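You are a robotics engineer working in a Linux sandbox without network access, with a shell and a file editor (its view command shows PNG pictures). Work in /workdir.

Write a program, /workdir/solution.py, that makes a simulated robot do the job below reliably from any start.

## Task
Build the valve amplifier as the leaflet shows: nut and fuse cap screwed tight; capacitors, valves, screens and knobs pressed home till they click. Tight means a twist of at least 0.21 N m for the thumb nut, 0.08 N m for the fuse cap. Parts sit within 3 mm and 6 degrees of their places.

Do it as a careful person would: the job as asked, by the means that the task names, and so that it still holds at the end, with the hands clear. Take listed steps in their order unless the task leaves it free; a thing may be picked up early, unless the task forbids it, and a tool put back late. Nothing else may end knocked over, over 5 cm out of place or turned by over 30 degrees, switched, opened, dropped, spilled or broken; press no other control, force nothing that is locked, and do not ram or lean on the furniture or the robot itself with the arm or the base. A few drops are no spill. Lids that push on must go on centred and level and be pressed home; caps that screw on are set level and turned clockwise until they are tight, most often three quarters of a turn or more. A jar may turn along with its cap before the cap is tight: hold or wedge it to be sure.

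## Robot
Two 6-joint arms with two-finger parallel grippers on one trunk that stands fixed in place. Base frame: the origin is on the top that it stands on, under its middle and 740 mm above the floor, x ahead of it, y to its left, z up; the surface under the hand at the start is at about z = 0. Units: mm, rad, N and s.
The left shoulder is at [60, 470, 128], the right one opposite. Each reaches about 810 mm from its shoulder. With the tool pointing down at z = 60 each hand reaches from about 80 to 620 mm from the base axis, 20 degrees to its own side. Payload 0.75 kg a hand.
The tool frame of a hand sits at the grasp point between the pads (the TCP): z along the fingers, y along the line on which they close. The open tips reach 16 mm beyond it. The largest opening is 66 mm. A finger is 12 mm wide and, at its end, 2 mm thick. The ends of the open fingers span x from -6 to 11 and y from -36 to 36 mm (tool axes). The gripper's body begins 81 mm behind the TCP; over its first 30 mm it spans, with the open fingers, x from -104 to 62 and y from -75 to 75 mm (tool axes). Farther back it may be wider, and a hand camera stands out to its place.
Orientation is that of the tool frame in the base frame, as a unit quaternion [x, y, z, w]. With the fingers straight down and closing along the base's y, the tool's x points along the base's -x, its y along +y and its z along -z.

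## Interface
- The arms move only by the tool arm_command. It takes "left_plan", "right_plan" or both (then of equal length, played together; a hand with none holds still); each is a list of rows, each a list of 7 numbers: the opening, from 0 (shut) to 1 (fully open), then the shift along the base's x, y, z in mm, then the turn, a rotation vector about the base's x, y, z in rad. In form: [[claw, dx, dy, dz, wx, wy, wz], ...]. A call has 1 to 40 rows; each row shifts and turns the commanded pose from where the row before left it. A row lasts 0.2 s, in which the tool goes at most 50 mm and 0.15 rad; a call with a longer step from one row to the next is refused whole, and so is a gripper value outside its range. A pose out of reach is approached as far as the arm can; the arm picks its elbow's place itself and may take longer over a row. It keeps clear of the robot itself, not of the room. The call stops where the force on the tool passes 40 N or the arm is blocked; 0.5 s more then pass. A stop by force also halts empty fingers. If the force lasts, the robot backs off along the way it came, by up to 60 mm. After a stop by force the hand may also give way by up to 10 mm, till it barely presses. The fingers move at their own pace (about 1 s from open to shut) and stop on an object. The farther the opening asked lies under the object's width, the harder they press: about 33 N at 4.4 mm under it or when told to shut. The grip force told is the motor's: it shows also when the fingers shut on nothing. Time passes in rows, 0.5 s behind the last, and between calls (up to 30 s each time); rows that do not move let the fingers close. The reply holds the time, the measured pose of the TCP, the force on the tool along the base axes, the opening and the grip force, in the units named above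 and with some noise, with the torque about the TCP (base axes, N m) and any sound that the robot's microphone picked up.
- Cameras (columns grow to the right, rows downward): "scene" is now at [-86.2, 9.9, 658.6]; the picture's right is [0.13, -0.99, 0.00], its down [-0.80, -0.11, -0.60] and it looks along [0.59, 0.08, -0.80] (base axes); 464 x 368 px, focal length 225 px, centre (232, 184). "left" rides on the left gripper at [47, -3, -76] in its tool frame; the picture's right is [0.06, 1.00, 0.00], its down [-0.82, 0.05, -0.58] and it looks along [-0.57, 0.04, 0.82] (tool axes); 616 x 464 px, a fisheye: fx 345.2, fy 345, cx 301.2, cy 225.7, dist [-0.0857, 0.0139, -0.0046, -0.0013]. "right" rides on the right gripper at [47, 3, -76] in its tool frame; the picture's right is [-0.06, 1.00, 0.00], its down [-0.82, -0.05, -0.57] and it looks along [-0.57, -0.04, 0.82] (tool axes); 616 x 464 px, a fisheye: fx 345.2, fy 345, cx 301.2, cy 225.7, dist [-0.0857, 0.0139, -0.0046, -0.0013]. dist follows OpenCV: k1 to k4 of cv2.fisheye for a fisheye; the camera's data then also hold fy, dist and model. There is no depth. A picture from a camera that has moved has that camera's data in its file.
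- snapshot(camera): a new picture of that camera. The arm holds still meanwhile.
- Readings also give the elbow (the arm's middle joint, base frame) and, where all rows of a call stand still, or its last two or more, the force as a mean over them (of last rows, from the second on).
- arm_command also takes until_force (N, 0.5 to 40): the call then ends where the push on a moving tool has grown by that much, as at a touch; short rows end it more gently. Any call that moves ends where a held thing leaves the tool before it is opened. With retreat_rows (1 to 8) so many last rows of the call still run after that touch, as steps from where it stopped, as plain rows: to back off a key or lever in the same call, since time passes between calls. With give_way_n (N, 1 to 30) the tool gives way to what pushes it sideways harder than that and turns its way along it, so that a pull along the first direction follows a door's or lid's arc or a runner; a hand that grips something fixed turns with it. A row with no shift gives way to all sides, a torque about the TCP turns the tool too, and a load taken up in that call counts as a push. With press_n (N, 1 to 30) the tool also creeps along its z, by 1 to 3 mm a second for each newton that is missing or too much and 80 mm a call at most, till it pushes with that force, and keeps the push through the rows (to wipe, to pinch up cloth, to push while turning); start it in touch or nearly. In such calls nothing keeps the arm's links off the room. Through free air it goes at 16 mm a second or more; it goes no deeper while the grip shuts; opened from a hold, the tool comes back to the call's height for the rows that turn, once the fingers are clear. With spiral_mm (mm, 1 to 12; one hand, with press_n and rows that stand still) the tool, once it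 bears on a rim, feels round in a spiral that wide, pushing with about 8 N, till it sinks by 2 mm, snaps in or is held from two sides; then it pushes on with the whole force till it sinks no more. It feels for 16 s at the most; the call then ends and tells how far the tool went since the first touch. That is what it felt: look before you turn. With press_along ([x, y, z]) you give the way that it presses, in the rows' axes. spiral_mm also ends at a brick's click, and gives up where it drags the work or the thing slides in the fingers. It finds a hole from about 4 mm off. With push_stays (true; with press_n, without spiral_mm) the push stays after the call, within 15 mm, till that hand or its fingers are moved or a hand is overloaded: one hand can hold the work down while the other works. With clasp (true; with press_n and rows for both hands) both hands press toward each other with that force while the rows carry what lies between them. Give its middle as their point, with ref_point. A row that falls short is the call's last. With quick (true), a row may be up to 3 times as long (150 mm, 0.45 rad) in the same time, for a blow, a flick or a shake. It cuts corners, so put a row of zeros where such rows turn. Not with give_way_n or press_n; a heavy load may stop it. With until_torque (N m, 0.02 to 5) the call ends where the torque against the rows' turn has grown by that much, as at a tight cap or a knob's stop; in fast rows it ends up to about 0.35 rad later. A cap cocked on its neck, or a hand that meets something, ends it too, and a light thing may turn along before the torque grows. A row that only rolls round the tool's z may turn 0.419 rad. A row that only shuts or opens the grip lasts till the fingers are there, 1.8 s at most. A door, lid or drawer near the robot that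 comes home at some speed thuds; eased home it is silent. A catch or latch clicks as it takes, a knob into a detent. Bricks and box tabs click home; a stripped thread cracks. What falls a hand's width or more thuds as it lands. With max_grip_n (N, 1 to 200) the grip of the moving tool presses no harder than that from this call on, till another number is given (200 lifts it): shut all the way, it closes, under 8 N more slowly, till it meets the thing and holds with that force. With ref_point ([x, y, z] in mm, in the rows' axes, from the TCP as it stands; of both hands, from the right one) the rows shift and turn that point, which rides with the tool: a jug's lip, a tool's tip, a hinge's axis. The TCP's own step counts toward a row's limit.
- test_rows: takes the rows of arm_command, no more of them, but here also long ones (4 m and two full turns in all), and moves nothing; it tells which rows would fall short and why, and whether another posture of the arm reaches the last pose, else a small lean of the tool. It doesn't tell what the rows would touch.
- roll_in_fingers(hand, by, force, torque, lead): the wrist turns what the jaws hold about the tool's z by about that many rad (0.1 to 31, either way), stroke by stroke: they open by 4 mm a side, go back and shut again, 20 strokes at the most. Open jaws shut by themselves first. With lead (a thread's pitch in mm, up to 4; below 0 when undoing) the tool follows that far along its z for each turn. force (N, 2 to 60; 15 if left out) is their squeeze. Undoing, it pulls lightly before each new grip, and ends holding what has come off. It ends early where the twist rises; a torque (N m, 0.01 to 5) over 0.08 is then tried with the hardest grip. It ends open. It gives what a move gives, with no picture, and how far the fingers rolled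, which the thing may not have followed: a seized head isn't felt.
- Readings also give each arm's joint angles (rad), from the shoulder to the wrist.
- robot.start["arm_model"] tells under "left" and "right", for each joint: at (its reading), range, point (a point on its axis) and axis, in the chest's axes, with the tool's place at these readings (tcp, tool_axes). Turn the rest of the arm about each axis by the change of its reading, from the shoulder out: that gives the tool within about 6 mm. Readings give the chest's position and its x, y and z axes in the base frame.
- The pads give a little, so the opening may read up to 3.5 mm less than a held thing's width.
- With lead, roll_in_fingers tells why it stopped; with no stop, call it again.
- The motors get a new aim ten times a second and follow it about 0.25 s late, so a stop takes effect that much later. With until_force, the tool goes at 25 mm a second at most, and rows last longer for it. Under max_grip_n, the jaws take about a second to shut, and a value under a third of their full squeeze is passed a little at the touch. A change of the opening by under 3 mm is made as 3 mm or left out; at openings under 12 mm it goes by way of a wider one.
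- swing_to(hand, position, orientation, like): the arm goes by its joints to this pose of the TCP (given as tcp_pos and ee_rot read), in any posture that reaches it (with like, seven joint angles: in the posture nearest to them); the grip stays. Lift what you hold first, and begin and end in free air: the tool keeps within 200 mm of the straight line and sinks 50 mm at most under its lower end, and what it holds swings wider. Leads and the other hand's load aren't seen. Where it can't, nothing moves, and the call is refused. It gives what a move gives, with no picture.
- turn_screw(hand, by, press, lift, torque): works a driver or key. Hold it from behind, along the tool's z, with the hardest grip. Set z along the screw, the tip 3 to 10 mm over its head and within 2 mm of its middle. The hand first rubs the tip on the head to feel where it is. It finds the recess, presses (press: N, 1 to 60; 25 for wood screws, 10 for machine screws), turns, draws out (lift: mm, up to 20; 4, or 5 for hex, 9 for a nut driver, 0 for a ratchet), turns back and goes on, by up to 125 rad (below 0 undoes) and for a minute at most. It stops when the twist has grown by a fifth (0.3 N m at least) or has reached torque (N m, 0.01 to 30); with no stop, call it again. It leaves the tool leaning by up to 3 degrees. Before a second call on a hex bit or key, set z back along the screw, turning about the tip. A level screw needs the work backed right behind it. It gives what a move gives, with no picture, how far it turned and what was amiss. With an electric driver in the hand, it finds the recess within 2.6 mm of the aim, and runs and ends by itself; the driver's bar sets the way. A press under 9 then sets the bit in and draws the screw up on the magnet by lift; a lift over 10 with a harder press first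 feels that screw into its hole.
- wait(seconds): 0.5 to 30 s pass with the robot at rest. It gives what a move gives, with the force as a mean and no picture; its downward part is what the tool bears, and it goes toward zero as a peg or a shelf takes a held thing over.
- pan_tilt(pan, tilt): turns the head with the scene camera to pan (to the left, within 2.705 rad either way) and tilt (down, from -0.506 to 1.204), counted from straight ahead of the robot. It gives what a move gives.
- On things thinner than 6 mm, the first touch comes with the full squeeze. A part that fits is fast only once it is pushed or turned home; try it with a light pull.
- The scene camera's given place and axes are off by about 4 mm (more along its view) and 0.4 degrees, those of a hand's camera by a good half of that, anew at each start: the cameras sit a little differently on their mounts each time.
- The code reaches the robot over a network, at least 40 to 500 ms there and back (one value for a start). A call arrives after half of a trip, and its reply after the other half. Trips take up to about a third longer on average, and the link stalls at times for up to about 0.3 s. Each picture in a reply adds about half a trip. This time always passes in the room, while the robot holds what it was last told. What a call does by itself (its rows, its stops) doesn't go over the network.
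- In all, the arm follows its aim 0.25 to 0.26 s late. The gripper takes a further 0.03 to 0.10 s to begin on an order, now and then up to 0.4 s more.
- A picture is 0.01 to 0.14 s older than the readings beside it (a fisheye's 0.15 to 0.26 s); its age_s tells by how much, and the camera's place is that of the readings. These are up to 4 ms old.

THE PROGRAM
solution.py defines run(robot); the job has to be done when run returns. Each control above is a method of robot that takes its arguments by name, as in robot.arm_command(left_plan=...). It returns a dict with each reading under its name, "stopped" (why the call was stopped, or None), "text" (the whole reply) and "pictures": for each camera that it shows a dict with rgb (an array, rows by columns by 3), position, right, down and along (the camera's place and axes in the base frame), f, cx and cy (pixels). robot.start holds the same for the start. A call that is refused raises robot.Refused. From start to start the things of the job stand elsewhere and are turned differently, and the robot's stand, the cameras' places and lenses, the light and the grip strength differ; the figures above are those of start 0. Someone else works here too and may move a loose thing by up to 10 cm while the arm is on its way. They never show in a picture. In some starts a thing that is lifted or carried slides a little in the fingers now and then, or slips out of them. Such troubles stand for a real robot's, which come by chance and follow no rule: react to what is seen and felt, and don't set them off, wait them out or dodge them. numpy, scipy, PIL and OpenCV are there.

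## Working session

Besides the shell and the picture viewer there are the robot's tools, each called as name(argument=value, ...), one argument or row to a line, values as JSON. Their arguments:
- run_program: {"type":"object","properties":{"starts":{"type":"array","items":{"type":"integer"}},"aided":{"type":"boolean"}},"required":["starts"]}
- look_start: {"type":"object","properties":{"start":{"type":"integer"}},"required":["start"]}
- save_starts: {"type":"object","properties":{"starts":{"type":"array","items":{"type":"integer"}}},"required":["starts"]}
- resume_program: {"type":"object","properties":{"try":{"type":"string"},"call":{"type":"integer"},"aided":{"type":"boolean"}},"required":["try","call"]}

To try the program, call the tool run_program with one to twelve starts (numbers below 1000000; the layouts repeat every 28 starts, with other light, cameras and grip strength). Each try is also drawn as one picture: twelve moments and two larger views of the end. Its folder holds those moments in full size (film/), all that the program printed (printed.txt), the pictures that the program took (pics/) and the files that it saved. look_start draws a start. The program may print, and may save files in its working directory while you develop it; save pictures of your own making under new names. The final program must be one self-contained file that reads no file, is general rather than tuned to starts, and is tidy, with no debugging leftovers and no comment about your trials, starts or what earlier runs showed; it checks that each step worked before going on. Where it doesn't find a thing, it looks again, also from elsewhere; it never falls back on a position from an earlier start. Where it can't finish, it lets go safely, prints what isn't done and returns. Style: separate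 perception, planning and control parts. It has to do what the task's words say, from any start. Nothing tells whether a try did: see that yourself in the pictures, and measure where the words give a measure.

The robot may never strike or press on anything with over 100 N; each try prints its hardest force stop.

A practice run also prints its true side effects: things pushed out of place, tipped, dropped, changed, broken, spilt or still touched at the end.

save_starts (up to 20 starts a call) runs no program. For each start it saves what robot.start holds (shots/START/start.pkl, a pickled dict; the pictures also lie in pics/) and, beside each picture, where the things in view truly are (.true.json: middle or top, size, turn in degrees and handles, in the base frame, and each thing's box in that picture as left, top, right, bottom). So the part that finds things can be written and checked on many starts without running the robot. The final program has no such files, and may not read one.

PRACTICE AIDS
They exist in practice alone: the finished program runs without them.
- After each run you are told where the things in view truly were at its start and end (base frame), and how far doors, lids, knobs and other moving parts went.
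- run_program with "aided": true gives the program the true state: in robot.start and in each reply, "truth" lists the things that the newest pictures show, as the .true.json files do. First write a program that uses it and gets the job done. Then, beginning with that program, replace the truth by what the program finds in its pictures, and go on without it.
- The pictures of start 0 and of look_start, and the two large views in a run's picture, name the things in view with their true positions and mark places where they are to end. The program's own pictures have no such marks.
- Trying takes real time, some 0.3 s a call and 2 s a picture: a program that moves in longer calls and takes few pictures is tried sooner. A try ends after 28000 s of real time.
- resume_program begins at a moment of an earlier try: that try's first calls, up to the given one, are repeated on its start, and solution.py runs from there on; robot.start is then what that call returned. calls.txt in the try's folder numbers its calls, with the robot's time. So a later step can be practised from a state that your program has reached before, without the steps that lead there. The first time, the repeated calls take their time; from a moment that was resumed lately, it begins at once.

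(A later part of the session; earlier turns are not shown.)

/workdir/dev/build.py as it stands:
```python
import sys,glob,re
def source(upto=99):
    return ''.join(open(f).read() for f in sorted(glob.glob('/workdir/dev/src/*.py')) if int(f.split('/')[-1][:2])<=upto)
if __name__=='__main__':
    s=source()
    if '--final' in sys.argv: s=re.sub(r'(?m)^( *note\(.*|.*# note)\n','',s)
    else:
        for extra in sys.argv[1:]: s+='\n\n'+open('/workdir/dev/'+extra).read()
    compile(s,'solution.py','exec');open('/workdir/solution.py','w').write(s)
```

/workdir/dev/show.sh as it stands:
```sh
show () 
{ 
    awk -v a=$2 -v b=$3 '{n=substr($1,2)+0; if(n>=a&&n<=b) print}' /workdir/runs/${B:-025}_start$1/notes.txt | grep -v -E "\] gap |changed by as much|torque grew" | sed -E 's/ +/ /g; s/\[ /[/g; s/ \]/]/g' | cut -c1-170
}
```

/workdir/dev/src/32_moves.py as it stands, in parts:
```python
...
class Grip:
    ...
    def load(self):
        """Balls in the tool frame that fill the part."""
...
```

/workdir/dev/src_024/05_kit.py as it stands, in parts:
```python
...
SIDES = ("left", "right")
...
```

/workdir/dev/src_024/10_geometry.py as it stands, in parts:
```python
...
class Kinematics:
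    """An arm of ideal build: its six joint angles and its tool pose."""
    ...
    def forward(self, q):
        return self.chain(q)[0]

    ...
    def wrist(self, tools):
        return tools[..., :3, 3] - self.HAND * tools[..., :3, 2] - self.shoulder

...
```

```bash
cd /workdir/dev; . ./show.sh; show 369 640 662 | grep -v "track\|in hand" | tail -14; echo; show 373 108 150 | grep -v "track\|in hand"| head -24; python3 - <<'E'
from lib import *
rows=pickle.load(open('postures.pkl','rb'));A={s:Kinematics(s) for s in SIDES};o=[]
for r in rows:
    if r[3][0]>1.5:
        w=A[r[2]].wrist(A[r[2]].forward(r[3]));d=np.hypot(*w[:2])
        if d>400:o.append((round(r[3][0],2),int(d),r[5]))
print(sorted(set(o))[-25:])
E
```

```text
[649 1464s] settled 4 [2. 1.4 3.8] [0.1 -0.2 0.2]
[650 1466s] first [-0.2 0.5 -0.6] [4.5 -12.1 4.1]
[651 1468s] peck [-0.2 0.5 -1.] [-0.5 -0.2] [3.9 -11.6 7.1] 17.70 True
[651 1468s] RIM 1.02
[658 1479s] settled 4 [-8.2 -4.1 -3.7] [0.5 0.8 -0.8]
[658 1479s] TROUBLE the left hand does not get where it is to be
[662 1486s] settled 1 [-1.2 0.6 0.1] [0.1 -0. -0.1]

[108 233s] touch z off -3.14 [-0.3 -2. -0.3]
[113 244s] look thumb nut standing fit 0.88 view 1.00 way 1.00 0.00 moved [-1.5 2.4 0.] turn 0.00
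[113 244s] plan left 0 1.75 16.00 [57.2 -97.2 7.] [0. 0. 1.] -> None
[115 248s] settled 1 [1. -0.4 3.3] [-0. -0.2 0.3]
[117 252s] at False [0.1 0.1 0.2] [-0.3 -3.1 3.1]
[118 253s] taken [-0.5 1.1 18.] [0.1 -0.2 -57.3]
[120 256s] stopped in row 1 (left hand): the held thing left the tool; the commanded pose is now the measured one
[120 256s] TROUBLE the part has slipped out of the fingers
[128 271s] search thumb nut 150 [(([82.1, -100.2, 14.]), 'lying', np.float64(0.55))]
[130 278s] look thumb nut lying fit 0.49 view 1.00 way 0.00 0.00 moved [0.3 0. 0.] turn 8.76
[132 281s] look thumb nut lying fit 0.65 view 1.00 way 0.00 0.00 moved [0.1 -0.9 0.] turn 3.92
[134 285s] look thumb nut lying fit 0.69 view 1.00 way 0.00 0.00 moved [-0.9 1.2 0.] turn 0.67
[134 285s] plan right -48 20.75 16.00 [81.6 -99.8 14.] [1. -0.2 -0.] -> (([60., -100., 7.]), 'standing')
[136 290s] settled 1 [0.3 0.3 -1.9] [-0. 0.1 -0.1]
[138 294s] at False [0.4 1.6 0.8] [-2.7 -4.6 4.3]
[139 296s] taken [5.4 0.6 13.8] [-42.3 0.2 -38.7]
[142 304s] settled 1 [0.3 -0.5 0.2] [-0. -0.1 0.1]
[143 307s] touch z off 2.13 [0.4 1.2 -1.4]
[148 319s] look thumb nut standing fit 0.91 view 1.00 way 1.00 0.00 moved [-1.7 5. 0.] turn 0.00
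[148 319s] plan left 0 13.68 16.00 [57.9 -94.3 7.] [0. 0. 1.] -> None
[150 324s] settled 1 [0.4 -0.4 1.] [-0.1 -0.3 -0.6]
[(np.float64(1.59), 567, 'ok'), (np.float64(1.59), 568, 'ok'), (np.float64(1.59), 569, 'ok'), (np.float64(1.59), 570, 'ok'), (np.float64(1.6), 570, 'ok'), (np.float64(1.61), 572, 'ok'), (np.float64(1.63), 557, 'ok'), (np.float64(1.66), 564, 'ok'), (np.float64(1.66), 568, 'ok'), (np.float64(1.68), 568, 'body'), (np.float64(1.68), 568, 'ok'), (np.float64(1.69), 565, 'body'), (np.float64(1.69), 565, 'ok'), (np.float64(1.8), 409, 'ok'), (np.float64(1.8), 411, 'ok'), (np.float64(1.81), 408, 'ok'), (np.float64(1.81), 409, 'ok'), (np.float64(1.81), 410, 'ok'), (np.float64(1.82), 408, 'ok'), (np.float64(1.82), 411, 'ok'), (np.float64(1.82), 412, 'ok'), (np.float64(1.83), 406, 'ok'), (np.float64(1.83), 409, 'ok'), (np.float64(1.83), 410, 'ok'), (np.float64(1.84), 409, 'ok')]
```

```bash
cd /workdir/dev; wc -l src/*; cat src/00_head.py src/05_kit.py src/06_parts.py
```

```text
    10 src/00_head.py
    22 src/05_kit.py
   175 src/06_parts.py
   146 src/10_geometry.py
   194 src/20_pictures.py
   228 src/22_chassis.py
    33 src/24_table.py
   271 src/26_parts.py
    81 src/27_edges.py
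   240 src/30_room.py
   202 src/32_moves.py
   262 src/40_hand.py
   174 src/50_scout.py
   347 src/60_handling.py
    95 src/70_build.py
  2480 total
"""Builds the valve amplifier as its leaflet shows."""
import math
from contextlib import suppress
from dataclasses import dataclass
from functools import cached_property, lru_cache
from itertools import cycle, islice

import cv2
import numpy as np
from scipy.spatial.transform import Rotation


# =====================================================================================================
# The kit and the hands (mm). The chassis frame has x from V1 to V6, y towards the back, z up from the table.
# =====================================================================================================

DECK = 40.0
DECK_HALF = (160.0, 100.0)
RIM_TOP = 49.0
BOLT, BOLT_TOP, PAD_RADIUS = (-108.0, 60.0), 92.0, 30.5
FUSE_HOLDER, HOLDER_TOP = (117.5, 62.0), 58.0
VALVE_RINGS = {"V1": (-134.0, -6.0, 12.0, 14.9), "V2": (-80.0, -6.0, 9.4, 12.0), "V3": (-28.0, -6.0, 9.4, 12.0),
               "V4": (24.0, -6.0, 9.4, 12.0), "V5": (79.0, -6.0, 13.9, 16.9), "V6": (135.0, -6.0, 13.9, 16.9)}
CLIP_RINGS = {"C1": (-20.0, 62.0, 16.5), "C2": (45.0, 62.0, 16.5)}
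DIALS, DIAL_RADIUS, SHAFT_TOP = {"GAIN": (-70.0, -66.0), "TONE": (0.0, -66.0), "LEVEL": (70.0, -66.0)}, 17.0, 52.0
LEAFLET_SIZE, LEAFLET_LEAN = (420.0, 300.0), math.radians(30)

SIDES = ("left", "right")
MAX_GAP = 66.0
TIP, TIP_EDGES, PAD = 16.0, np.array([-6.0, 11.0]), np.array([3.0, 0.0, 9.5])
CAMERA_MOUNTS = {"left": ((-28.10, -26.45, 83.60), (47.0, -2.8, -75.75)),
                 "right": ((-26.88, -28.53, 90.17), (47.0, 2.8, -75.75))}

(PLAIN, WARM, WOOD, BLUE, GREEN, GREENISH, RED, REDDISH, ORANGE, YELLOW, BRASS, BAND, GREY, DARK, SHADE, LIT, SMOKY, SILVER,
 MIRROR, METAL, GLASS) = range(21)
STANDING, LYING, UPSIDE_DOWN = "standing", "lying", "upside down"


@dataclass(frozen=True)
class Kind:
    """A kind of part: a body of revolution that is built of cylinders (from, to, radius, look), foot first.

    Its sharp edges are the outlines of its walls (from, to, radius), of its rims (height, radius) and of a valve's dome.
    """

    name: str
    height: float
    radius: float
    key: int
    usually: str
    pieces: tuple
    walls: tuple = ()
    rims: tuple = ()
    upright: tuple = ()

    def guise(self, standing):
        """The look that it is first spotted by, and its pieces; a standing valve shows mainly its silvered dome."""
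        return (SILVER, self.upright) if standing and self.upright else (self.key, self.pieces)


def valve(name, height, radius, colour, base, plate):
    dome = height - 0.5 * radius
    return Kind(name, height, radius, colour, LYING,
                ((0, 16, base, colour), (2, 5, base + 0.05, BAND if colour == SMOKY else PLAIN), (16, height - 9, plate, SMOKY),
                 (height - 9, height - 3, plate, PLAIN), (18, height - 2, radius, GLASS)),
                ((0, 16, base), (14 + 0.7 * radius, height - radius, radius), (height - 9.5, height - 6, 0.8 * radius)),
                ((-0.5, 0.97 * base), (14 + 0.7 * radius, radius), (height - 9, 0.85 * radius)),
                ((0, 5, base, PLAIN), (5, 16, base, {GREEN: GREENISH, RED: REDDISH, SMOKY: SHADE}[colour]), (16, dome - 4, radius, PLAIN),
                 (dome - 1, dome + 1, 0.83 * radius, SILVER)))


def knob(name, colour):
    return Kind(name, 19.5, 11.6, colour, STANDING, ((0, 14.5, 11.6, SHADE), (14.5, 19.5, 11.5, colour), (19, 19.6, 2.5, LIT)),
                ((0, 19.5, 11.5),), ((1.5, 11.4), (13.9, 11.5), (19.7, 10.4)))


TRANSFORMER = Kind("ring transformer", 30, 29, ORANGE, STANDING,
                   ((0, 30, 28.4, ORANGE), (10, 20, 29, PLAIN), (-0.1, 30.1, 3.1, SHADE)),
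                   ((4, 26, 28.4), (0, 30, 20)), ((29.5, 3.4), (11.2, 29), (19.5, 28.5), (28.5, 27.5)))
DISC = Kind("clamp disc", 11, 24, GREY, STANDING, ((0, 3, 24, METAL), (3, 11, 10.8, METAL), (-0.1, 11.1, 3.1, SHADE)),
            ((0, 3, 24), (3, 11, 10.6)), ((2.5, 23.9), (11, 10.6), (10.6, 3.4)))
NUT = Kind("thumb nut", 14, 14, YELLOW, STANDING, ((0, 14, 13.8, BRASS), (-0.1, 14.1, 2.8, SHADE)),
           ((0, 14, 13.8),), ((3.8, 13.5), (14.7, 13.3), (14.7, 3.2)))
FUSE = Kind("fuse", 32, 3.2, GREY, STANDING, ((0, 32, 3.15, METAL), (6, 26, 3.2, GREY)),
            ((0, 32, 3.15),), ((1, 3.15), (7, 3.15), (26, 3.15), (32.5, 3.15)))
FUSE_CAP = Kind("fuse cap", 27, 11, SMOKY, STANDING, ((0, 27, 11, DARK), (26, 27.1, 7.3, GREY)),
                ((0, 27, 11),), ((1.5, 11), (27, 10.3), (27, 7.1)))
CAPACITOR = Kind("capacitor", 46, 15, BLUE, LYING, ((0, 45.6, 15, BLUE), (45, 46, 12, METAL)),
                 ((0, 46, 15),), ((0.5, 15), (46, 14), (46.3, 11.7)))
SCREEN = Kind("valve screen", 52, 14.5, GREY, LYING, ((0, 52, 14.5, METAL), (-0.1, 1, 12.5, DARK), (51, 52.1, 4.5, DARK)),
              ((0, 52, 14.5),), ((1, 14.5), (0, 12.5), (52, 14.5), (52, 5.4)))
GREEN_VALVE = valve("green valve", 46, 10, GREEN, 9.0, 6.0)
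RED_VALVE = valve("red valve", 62, 13, RED, 11.4, 7.5)
BLACK_VALVE = valve("black valve", 80, 15.5, SMOKY, 13.4, 9.5)
RED_KNOB, BLUE_KNOB, YELLOW_KNOB = knob("red knob", RED), knob("blue knob", BLUE), knob("yellow knob", YELLOW)
FUSE_STAND = Kind("fuse stand", 36, 15, GREY, STANDING,
                  ((0, 14.9, 15, PLAIN), (14, 15, 14, MIRROR), (15, 35.5, 3.2, PLAIN), (35.5, 36, 3.15, GREY)),
                  ((0, 15, 15), (15, 36, 3.15)), ((0, 15), (15, 15), (30, 3.15), (36, 3.15)))
STAND_TOP, FUSE_IN_STAND = 15.0, 4.0
EMPTY_STAND = Kind("empty fuse stand", STAND_TOP, 15, PLAIN, STANDING, ())
TUBES, EITHER_WAY_UP = (CAPACITOR, SCREEN), (TRANSFORMER, NUT, FUSE)
KIT = {TRANSFORMER: 1, DISC: 1, NUT: 1, FUSE_STAND: 1, FUSE_CAP: 1, CAPACITOR: 2, GREEN_VALVE: 3, SCREEN: 3,
       RED_VALVE: 1, BLACK_VALVE: 2, RED_KNOB: 1, BLUE_KNOB: 1, YELLOW_KNOB: 1}


SLIDE, PRESS, SCREW = "slide", "press", "screw"
LEAD_IN, PITCH = 4.5, 1.0


@dataclass(frozen=True)
class Seat:
    """A step of the leaflet: a part's place on the chassis, and the heights of its foot on the way there.

    Above `clear` it is free to move sideways, at `entry` it meets the narrow fit, and at `home` it is to stay.
    It is surely in once it is `sunk` mm below the entry. What is screwed on is tight at `torque`, and is tried with
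    each of the `trials` (N m).
    """

    name: str
    kind: Kind
    at: tuple
    clear: float
    entry: float
    home: float
    way: str
    sunk: float = 4.2
    torque: float = 0.0
    trials: tuple = ()

    def frame(self, chassis, height):
        return shifted(chassis, chassis[:3, :3] @ [*self.at[:2], height])


STEPS = (
    Seat("transformer", TRANSFORMER, BOLT, BOLT_TOP, BOLT_TOP, DECK, SLIDE, 5.5),
    Seat("clamp disc", DISC, BOLT, BOLT_TOP, BOLT_TOP, DECK + 30, SLIDE, 5.5),
    Seat("thumb nut", NUT, BOLT, BOLT_TOP, BOLT_TOP, DECK + 41, SCREW, 2.8, 0.21, (0.15, 0.22, 0.27, 0.33)),
    Seat("fuse", FUSE, FUSE_HOLDER, HOLDER_TOP, HOLDER_TOP, DECK, SLIDE, 5.5),
    Seat("fuse cap", FUSE_CAP, FUSE_HOLDER, DECK + 32, HOLDER_TOP, DECK + 10, SCREW, 1.4, 0.08, (0.1, 0.16)),
    *(Seat(name, CAPACITOR, CLIP_RINGS[name], RIM_TOP, RIM_TOP, DECK, PRESS) for name in ("C1", "C2")),
    *(Seat(name, GREEN_VALVE, VALVE_RINGS[name], RIM_TOP, RIM_TOP, DECK, PRESS) for name in ("V2", "V3", "V4")),
    *(Seat("screen " + name, SCREEN, VALVE_RINGS[name], DECK + 46, RIM_TOP, DECK, PRESS) for name in ("V2", "V3", "V4")),
    Seat("V1", RED_VALVE, VALVE_RINGS["V1"], RIM_TOP, RIM_TOP, DECK, PRESS),
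    *(Seat(name, BLACK_VALVE, VALVE_RINGS[name], RIM_TOP, RIM_TOP, DECK, PRESS) for name in ("V5", "V6")),
    *(Seat(name, kind, DIALS[name], SHAFT_TOP, SHAFT_TOP, DECK + 1, PRESS)
      for name, kind in (("GAIN", RED_KNOB), ("TONE", BLUE_KNOB), ("LEVEL", YELLOW_KNOB))))


@dataclass(eq=False)
class Part:
    """A part's pose, with how well it fits the pictures, how much of it they show and how sure its way round is.

    One that stands loose in a seat knows that seat.
    """

    kind: Kind
    foot: np.ndarray
    axis: np.ndarray
    fit: float = 0.0
    view: float = 0.0
    way_round: float = 0.0
    seat: Seat = None

    @classmethod
    def at(cls, kind, frame):
        return cls(kind, frame[:3, 3], frame[:3, 2])

    @property
    def middle(self):
        return self.foot + self.axis * self.kind.height / 2

    @property
    def state(self):
        return STANDING if self.axis[2] > 0.7 else UPSIDE_DOWN if self.axis[2] < -0.7 else LYING

    @property
    def heading(self):
        return math.atan2(self.axis[1], self.axis[0])

    @property
    def level(self):
        """The height of what it rests on."""
        return self.middle[2] - (self.kind.radius if self.state == LYING else self.kind.height / 2)

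    @property
    def top(self):
        return 2 * self.middle[2] - self.level

    @property
    def core(self):
        """Points along its axis that lie a radius or more from its ends."""
        return self.middle + np.linspace(-1, 1, 5)[:, None] * self.axis * max(self.kind.height / 2 - self.kind.radius, 0)

    @property
    def frame(self):
        """A frame at its foot with z along its axis; if it lies, x points straight down."""
        first, second = square_to(self.axis)
        return pose(np.column_stack([second, -first, self.axis]), self.foot)

    def reversed(self):
        return Part(self.kind, self.foot + self.axis * self.kind.height, -self.axis, self.fit, self.view, -self.way_round)

    def cylinders(self):
        """Rows of middle, axis, radius and half height."""
        kind = self.kind
        pieces = kind.pieces if kind in (DISC, FUSE_STAND) else [(0, kind.height, kind.radius, PLAIN)]
        return [(*(self.foot + self.axis * (low + high) / 2), *self.axis, radius, (high - low) / 2) for low, high, radius, _ in pieces]
```

```bash
cd /workdir/dev; cat src/60_handling.py
```

```text
# =====================================================================================================
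# Control: handling one part
# =====================================================================================================

class Carry:
    """One hand's work on a part that is meant for a seat: it takes the part and leaves it at a stop on the table."""

    def __init__(self, scout, source, move, seat):
        self.scout, self.room, self.rig = scout, scout.room, scout.rig
        self.source, self.move, self.seat, self.kind = source, move, seat, seat.kind
        self.hand = self.rig.use(move.side)
        self.grasp = self.held = None
        self.in_seat = self.rig.latched = False

    @property
    def part(self):
        return Part.at(self.kind, self.hand.tool @ self.held)

    @property
    def gripped(self):
        return -4.5 < self.hand.gap - self.move.grip.width < 2.5

    def check_grip(self):
        note('gap', self.hand.gap, 'of', self.move.grip.width)
        if not self.gripped:
            raise Trouble(f"the {self.kind.name} is not in the fingers")

    def reach_down(self):
        """Lowers the open fingers on either side of the part."""
        hand, stance = self.hand, self.move.take.tool
        above = shifted(stance, UP * (self.source.top + 9 - lowest_tip(stance)))
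        hand.claw = self.move.take.opening / MAX_GAP
        hand.come_over(above, 20)
        for _ in range(2):
            hand.settle(above, 1.8, 4)
            met = hand.correct(shifted(stance, UP * 6), until_force=20) or hand.correct(stance, 30)
            miss = step_between(hand.tool, stance)
            note('at', bool(met), miss[:3], hand.force)
            if not met and (np.hypot(*miss[:2]) > 1.8 or miss[2] < -1.5):
                met = hand.correct(stance, 30)
                note('at', bool(met), step_between(hand.tool, stance)[:3], hand.force)
            if not met and step_between(hand.tool, stance)[2] > -8:
                return
            hand.go(above)
        raise Trouble(f"the fingers do not get down beside the {self.kind.name}")

    def take(self):
        hand = self.hand
        self.reach_down()
        hand.shut()
        if self.gripped or self.source.seat:
            self.room.parts.remove(self.source)
        self.check_grip()
        held = inverse(hand.tool) @ payload(self.source).frame
        self.grasp = self.held = nudged(held, np.r_[0, -held[1, 3], 0, turn_between(held[:3, 2], unit(held[:3, 2] * [1, 0, 1]))])
        note('taken', held[:3, 3], held[:3, 2] * 57.3, held=self.held, kind=self.kind.name)
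        hand.load = self.move.grip.load
        if self.source.kind is FUSE_STAND:
            self.room.parts.append(Part(EMPTY_STAND, self.source.foot, UP))
            hand.rise(22, 20.0)
        elif self.source.seat:
            hand.rise(self.source.seat.clear - self.source.seat.home + 8, 25.0)
        hand.rise(45)
        self.check_grip()

    def let_go(self, opening):
        height = 45 if self.held is None else self.part.top + 28 - lowest_tip(self.hand.tool)
        self.hand.load, self.held = NO_BALLS, None
        self.hand.open_to(opening)
        self.hand.rise(height)

    def set_down(self, stop, stance):
        hand = self.hand
        goal = aligned(stance.tool, self.held, payload(stop).foot, stop.axis)
        hand.come_over(shifted(goal, UP * 25), 20)
        self.check_grip()
        hand.settle(shifted(goal, UP * 14), 1 if self.kind is FUSE else 4, 4)
        for _ in range(3):
            hand.touch_down(hand.tool[2, 3] - goal[2, 3] + 22)
            note('touch', 'z off', hand.tool[2, 3] - goal[2, 3], hand.force)
            if hand.tool[2, 3] - goal[2, 3] < 4.5:
                break
        self.check_grip()
        self.room.parts.append(Part(stop.kind, np.r_[self.part.foot[:2], stop.foot[2]], stop.axis, way_round=1.0))
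        self.let_go(stance.opening)

    def deliver(self):
        self.set_down(self.move.stop, self.move.leave)

    def back_out(self):
        """After a trouble: puts back what is still in the fingers, gets the hand clear and looks for what was lost."""
        if self.held is not None and self.gripped and not self.in_seat:
            with suppress(Trouble):
                self.hand.rise(30)
                if self.source.seat or self.source.kind is FUSE_STAND:
                    self.set_down(*MovePlanner(self.room, self.source, self.seat, []).refuge(self.move))
                else:
                    self.set_down(self.source, self.move.take)
                return
        lost, place = self.held is not None and not self.in_seat, self.hand.tool[:3, 3]
        self.let_go(self.move.leave.opening if self.in_seat else self.move.take.opening)
        if lost:
            self.scout.search(self.kind, place, Scout.NEAR)


class Fitting(Carry):
    """A carry that ends with the part made fast in its seat."""

    PECK_ROUNDS = [[np.zeros(2)] * 2 + [radius * heading(math.radians(first + 120 * k))[:2] for k in range(3)]
                   for radius, first in ((1.0, 30), (1.0, 90), (1.8, 0))]
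    TIP_MIDDLE = np.array([3.5, 0.0, TIP])

    def __init__(self, scout, source, move, seat):
        super().__init__(scout, source, move, seat)
        self.chassis, self.aside = self.room.calibration.chassis, np.zeros(2)

    @property
    def offset(self):
        """How far the part's foot is beside its seat, in the chassis's axes, and its height."""
        return carry(inverse(self.seat.frame(self.chassis, 0)), self.part.foot)

    @property
    def depth(self):
        """How far the part's foot is below the entry of its seat."""
        return self.seat.entry - self.offset[2]

    def goal(self, height, aside=(0, 0)):
        """The tool pose that puts the part's foot at this height over its seat."""
        frame = self.seat.frame(self.chassis, height)
        return aligned(self.move.leave.tool, self.held, carry(frame, [*(self.aside + aside), 0]), frame[:3, 2])

    def look(self):
        """Sees in one picture how the part sits in the fingers and where the chassis is; tells whether it was made out."""
        picture = self.hand.look()
        self.held = fit_held(picture, self.hand.tool, self.kind, self.held if self.kind is FUSE else self.grasp)
        chassis = self.scout.chassis_seen(picture, self.part, 16)
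        if chassis is not None:
            self.chassis = chassis
        return chassis is not None

    def hover(self):
        """Brings the part over its seat and looks; tells whether the chassis was made out."""
        hand, clear = self.hand, self.seat.clear
        height = max((h for h in (34, 28) if hand.arm.ease(self.goal(clear + h)) > -0.1), default=22)
        hand.come_over(self.goal(clear + height), 10)
        hand.correct(self.goal(clear + 16), rest=3)
        self.check_grip()
        return self.look()

    def peck(self, aside, depth):
        """Lowers the part lightly onto its seat, at most to this depth; tells whether it has come to bear on something."""
        hand, entry = self.hand, self.seat.entry
        hand.settle(self.goal(entry + 4.5, aside), 0.7, 2)
        hand.correct(self.goal(entry - 4.5, aside), 12)
        note('first', self.offset - UP * entry, hand.force)
        bears = hand.make_up(self.goal(entry - depth), 12)
        note('peck', self.offset - UP * entry, 57.3 * (self.part.axis @ self.chassis[:3, :3])[:2], hand.force, hand.gap, bears)
        self.check_grip()
        return bears

    def has_sunk(self, bears):
        """Whether the part has gone into its seat; where the arm's feel leaves a doubt, a picture decides."""
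        if self.depth > self.seat.sunk / 2 and (bears or self.depth < 5.5):
            self.look()
            note('seen', self.offset - UP * self.seat.entry)
        return self.depth > self.seat.sunk and np.hypot(*self.offset[:2]) < 4

    def back_off(self, on_rim):
        """Lifts the part and looks again. Where it stood on the rim, that tells how deep it sits in the fingers."""
        if on_rim:
            note('RIM', self.depth)
            self.grasp = self.held = self.held @ pose(None, UP * np.clip(self.depth, -12, 9))
        self.hand.go(self.goal(self.seat.entry + 8), rest=3)
        self.look()

    def enter(self, pecks):
        """Tries to get the part into its seat by light pecks; tells whether it went in.

        A picture tells little of how deep a valve's glass sits in the fingers, so a valve first feels for the rim.
        """
        hand, seat = self.hand, self.seat
        if seat.clear > seat.entry:
            hand.settle(self.goal(seat.clear + 6), 1.2, 3)
            hand.correct(self.goal(seat.entry + 9), 40, until_force=20)
            note('over', self.offset - UP * seat.entry, hand.force)
            if self.depth < -18:
                return False
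        if self.kind.upright:
            self.back_off(self.peck(3 * hand.tool[:3, 1] @ self.chassis[:3, :2], 10.5))
        for aside in pecks:
            bears = self.peck(aside, 7.5)
            if self.has_sunk(bears):
                return True
            self.back_off(bears and self.depth < -1.5)
        return False

    def slides_down(self):
        """Lowers the part that has gone into its seat as far as it slides; tells whether that is all the way."""
        hand, seat = self.hand, self.seat
        for push in (0, 6):
            hand.go(self.goal(seat.home - 2), 25, push=push)
            hand.make_up(self.goal(seat.home + 1), 25)
            note('down', self.offset - UP * seat.home, hand.force, hand.gap)
            if self.offset[2] < seat.home + 4.5:
                return True
        return False

    def insert(self):
        for pecks in self.PECK_ROUNDS:
            self.aside = np.zeros(2)
            if not self.hover():
                self.scout.find_chassis_again(self.hand, self.kind, self.held)
                self.chassis = self.room.calibration.chassis
                self.hover()
            if self.enter(pecks):
                self.aside = self.offset[:2]
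                if self.seat.way == SCREW or self.slides_down():
                    return
            self.hand.go(self.goal(self.seat.clear + 8), 30, 0)
            self.hand.rise(17)
        raise Trouble(f"the {self.kind.name} does not go into its place")

    def deliver(self):
        """Puts the part in its seat and makes it fast; one that does not click is booked as standing loose there."""
        self.insert()
        self.in_seat = True
        if self.seat.way == SCREW:
            self.screw_tight()
        elif self.seat.way == SLIDE:
            self.let_go(self.move.leave.opening)
        elif not self.press_home():
            frame = self.seat.frame(self.chassis, self.seat.home)
            self.room.parts.append(Part(self.kind, frame[:3, 3], frame[:3, 2], seat=self.seat))
            return
        self.hand.send(self.hand.still(2))  # note
        note('picture', self.hand.look() and 'after')
        self.room.filled.append(self.seat)

    def push(self, place, forces):
        """Pushes straight down at a tool pose, harder and harder, till the part snaps in or the fingers slide; then eases off."""
        hand, heights = self.hand, []

        def level():
            return shifted(place, UP * (hand.tool[2, 3] - place[2, 3]))

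        for force in forces:
            slid = heights and heights[-1] < max(min(heights[0], place[2, 3] + 1) - 2.5, place[2, 3] - 8)
            if self.rig.latched or hand.force[2] > 29 or slid:
                break
            hand.go(level(), 25, 3, force)
            heights.append(hand.tool[2, 3])
            note('push', force, step_between(place, hand.tool)[:3], hand.force, hand.gap)
        hand.go(level())

    def press_on_top(self, stance):
        """Presses on the part's top with the tips of the fingers."""
        hand, seat = self.hand, self.seat
        top = carry(seat.frame(self.chassis, seat.home + self.kind.height), [*self.aside, 0])
        on_top = pose(stance[:3, :3], top - stance[:3, :3] @ self.TIP_MIDDLE)
        hand.open_to(max(self.kind.radius, 12))
        hand.settle(shifted(on_top, 10 * UP), 1, 3)
        hand.correct(shifted(on_top, -2 * UP), 15)
        note('down', step_between(on_top, hand.tool)[:3], hand.force, hand.gap)
        self.push(on_top, (14, 20, 26, 32))

    def press_home(self):
        """Presses with the part in the fingers as hard as they hold it, then if need be on its top; tells whether it clicked."""
        home = self.goal(self.seat.home)
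        with suppress(Trouble):
            self.push(home, (8, 14, 20, 26))
        self.let_go(self.move.leave.opening)
        if not self.rig.latched:
            note('ON TOP')
            with suppress(Trouble):
                self.press_on_top(home)
            self.hand.rise(30)
        return self.rig.latched

    def resists(self, end):
        """Whether the part stands up to its torque, tried in slow turns."""
        reached = 0.0
        for torque in self.seat.trials:
            before = self.hand.posture[5]  # note
            if self.hand.roll_to(end) < 0.05 or not self.hand.twist(0.22, 0.02, torque):
                note('slow', torque, 'passed')
                break
            note('slow', torque, 'by %.3f' % abs(self.hand.posture[5] - before), self.hand.force, self.offset, self.hand.gap)
            reached = torque
        return reached > self.seat.torque

    def stroke(self, end):
        """Bears on the part and turns it till the last joint is near this angle; tells whether it got tight before."""
        hand = self.hand
        hand.go(shifted(hand.tool, -UP), push=5)
        for _ in range(4):
            met = hand.roll_to(end) > 0.3 and hand.twist(hand.roll_to(end) - 0.25, 0.13, 0.1)
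            note('rolled', met, hand.force, self.offset, hand.gap)
            if not (met and self.gripped):
                break
            if self.resists(end):
                return self.gripped
        return False

    def regrip(self, start, height):
        """Opens, rolls the wrist back and grips the part anew, centred on where the camera sees it; tells whether it is there."""
        hand, grip = self.hand, self.move.grip
        frame = self.seat.frame(self.chassis, height)
        frame[:2, 3] = self.part.foot[:2]
        hand.claw = (grip.width + 12) / MAX_GAP
        hand.send(hand.still(2) + hand.roll_rows(hand.roll_to(start)) + hand.still(3))
        picture = hand.look()
        chassis = self.scout.chassis_seen(picture, Part.at(self.kind, frame), 16)
        if chassis is not None:
            self.chassis, frame = chassis, self.seat.frame(chassis, height)
        guess = frame  # note
        frame, sharpness = fit_edges(picture, self.kind, frame, np.diag([1.2, 1.2, 0.5, 0, 0, 0])[:3], frame[:3, 3])
        note('centre', sharpness, frame[:3, 3] - guess[:3, 3], 'from hand', frame[:3, 3] - self.part.foot)
        hand.settle(aligned(hand.tool, inverse(grip.tool), frame[:3, 3], frame[:3, 2]), 0.6, 2)
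        hand.shut()
        self.held = inverse(hand.tool) @ frame
        note('regrip', hand.gap, self.held[:3, 3])
        return self.gripped

    def screw_tight(self):
        hand, seat = self.hand, self.seat
        start, end = free_roll(self.room, hand.arm, hand.tool)
        needed, turned = 2 * math.pi * (seat.entry - LEAD_IN - seat.home) / PITCH, 0.0
        note('roll range', float(start), float(end))
        for _ in range(30):
            before, tight = hand.posture[5], False
            with suppress(Trouble):
                tight = self.stroke(end)
            turned += abs(hand.posture[5] - before)
            note('turned', float(turned), tight)
            if tight and (turned > 0.7 * needed or self.offset[2] < seat.home + 1.2):
                note('TIGHT', float(turned))
                hand.go(hand.tool)
                return self.let_go(self.move.leave.opening)
            if turned > 2 * needed:
                break
            height = seat.home + max(needed - turned, 0) * PITCH / (2 * math.pi)
            if not (self.regrip(start, height) or self.regrip(start, height)):
                self.in_seat = False
                raise Trouble(f"the {self.kind.name} has come off its thread")
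        raise Trouble(f"the {self.kind.name} does not get tight")
```

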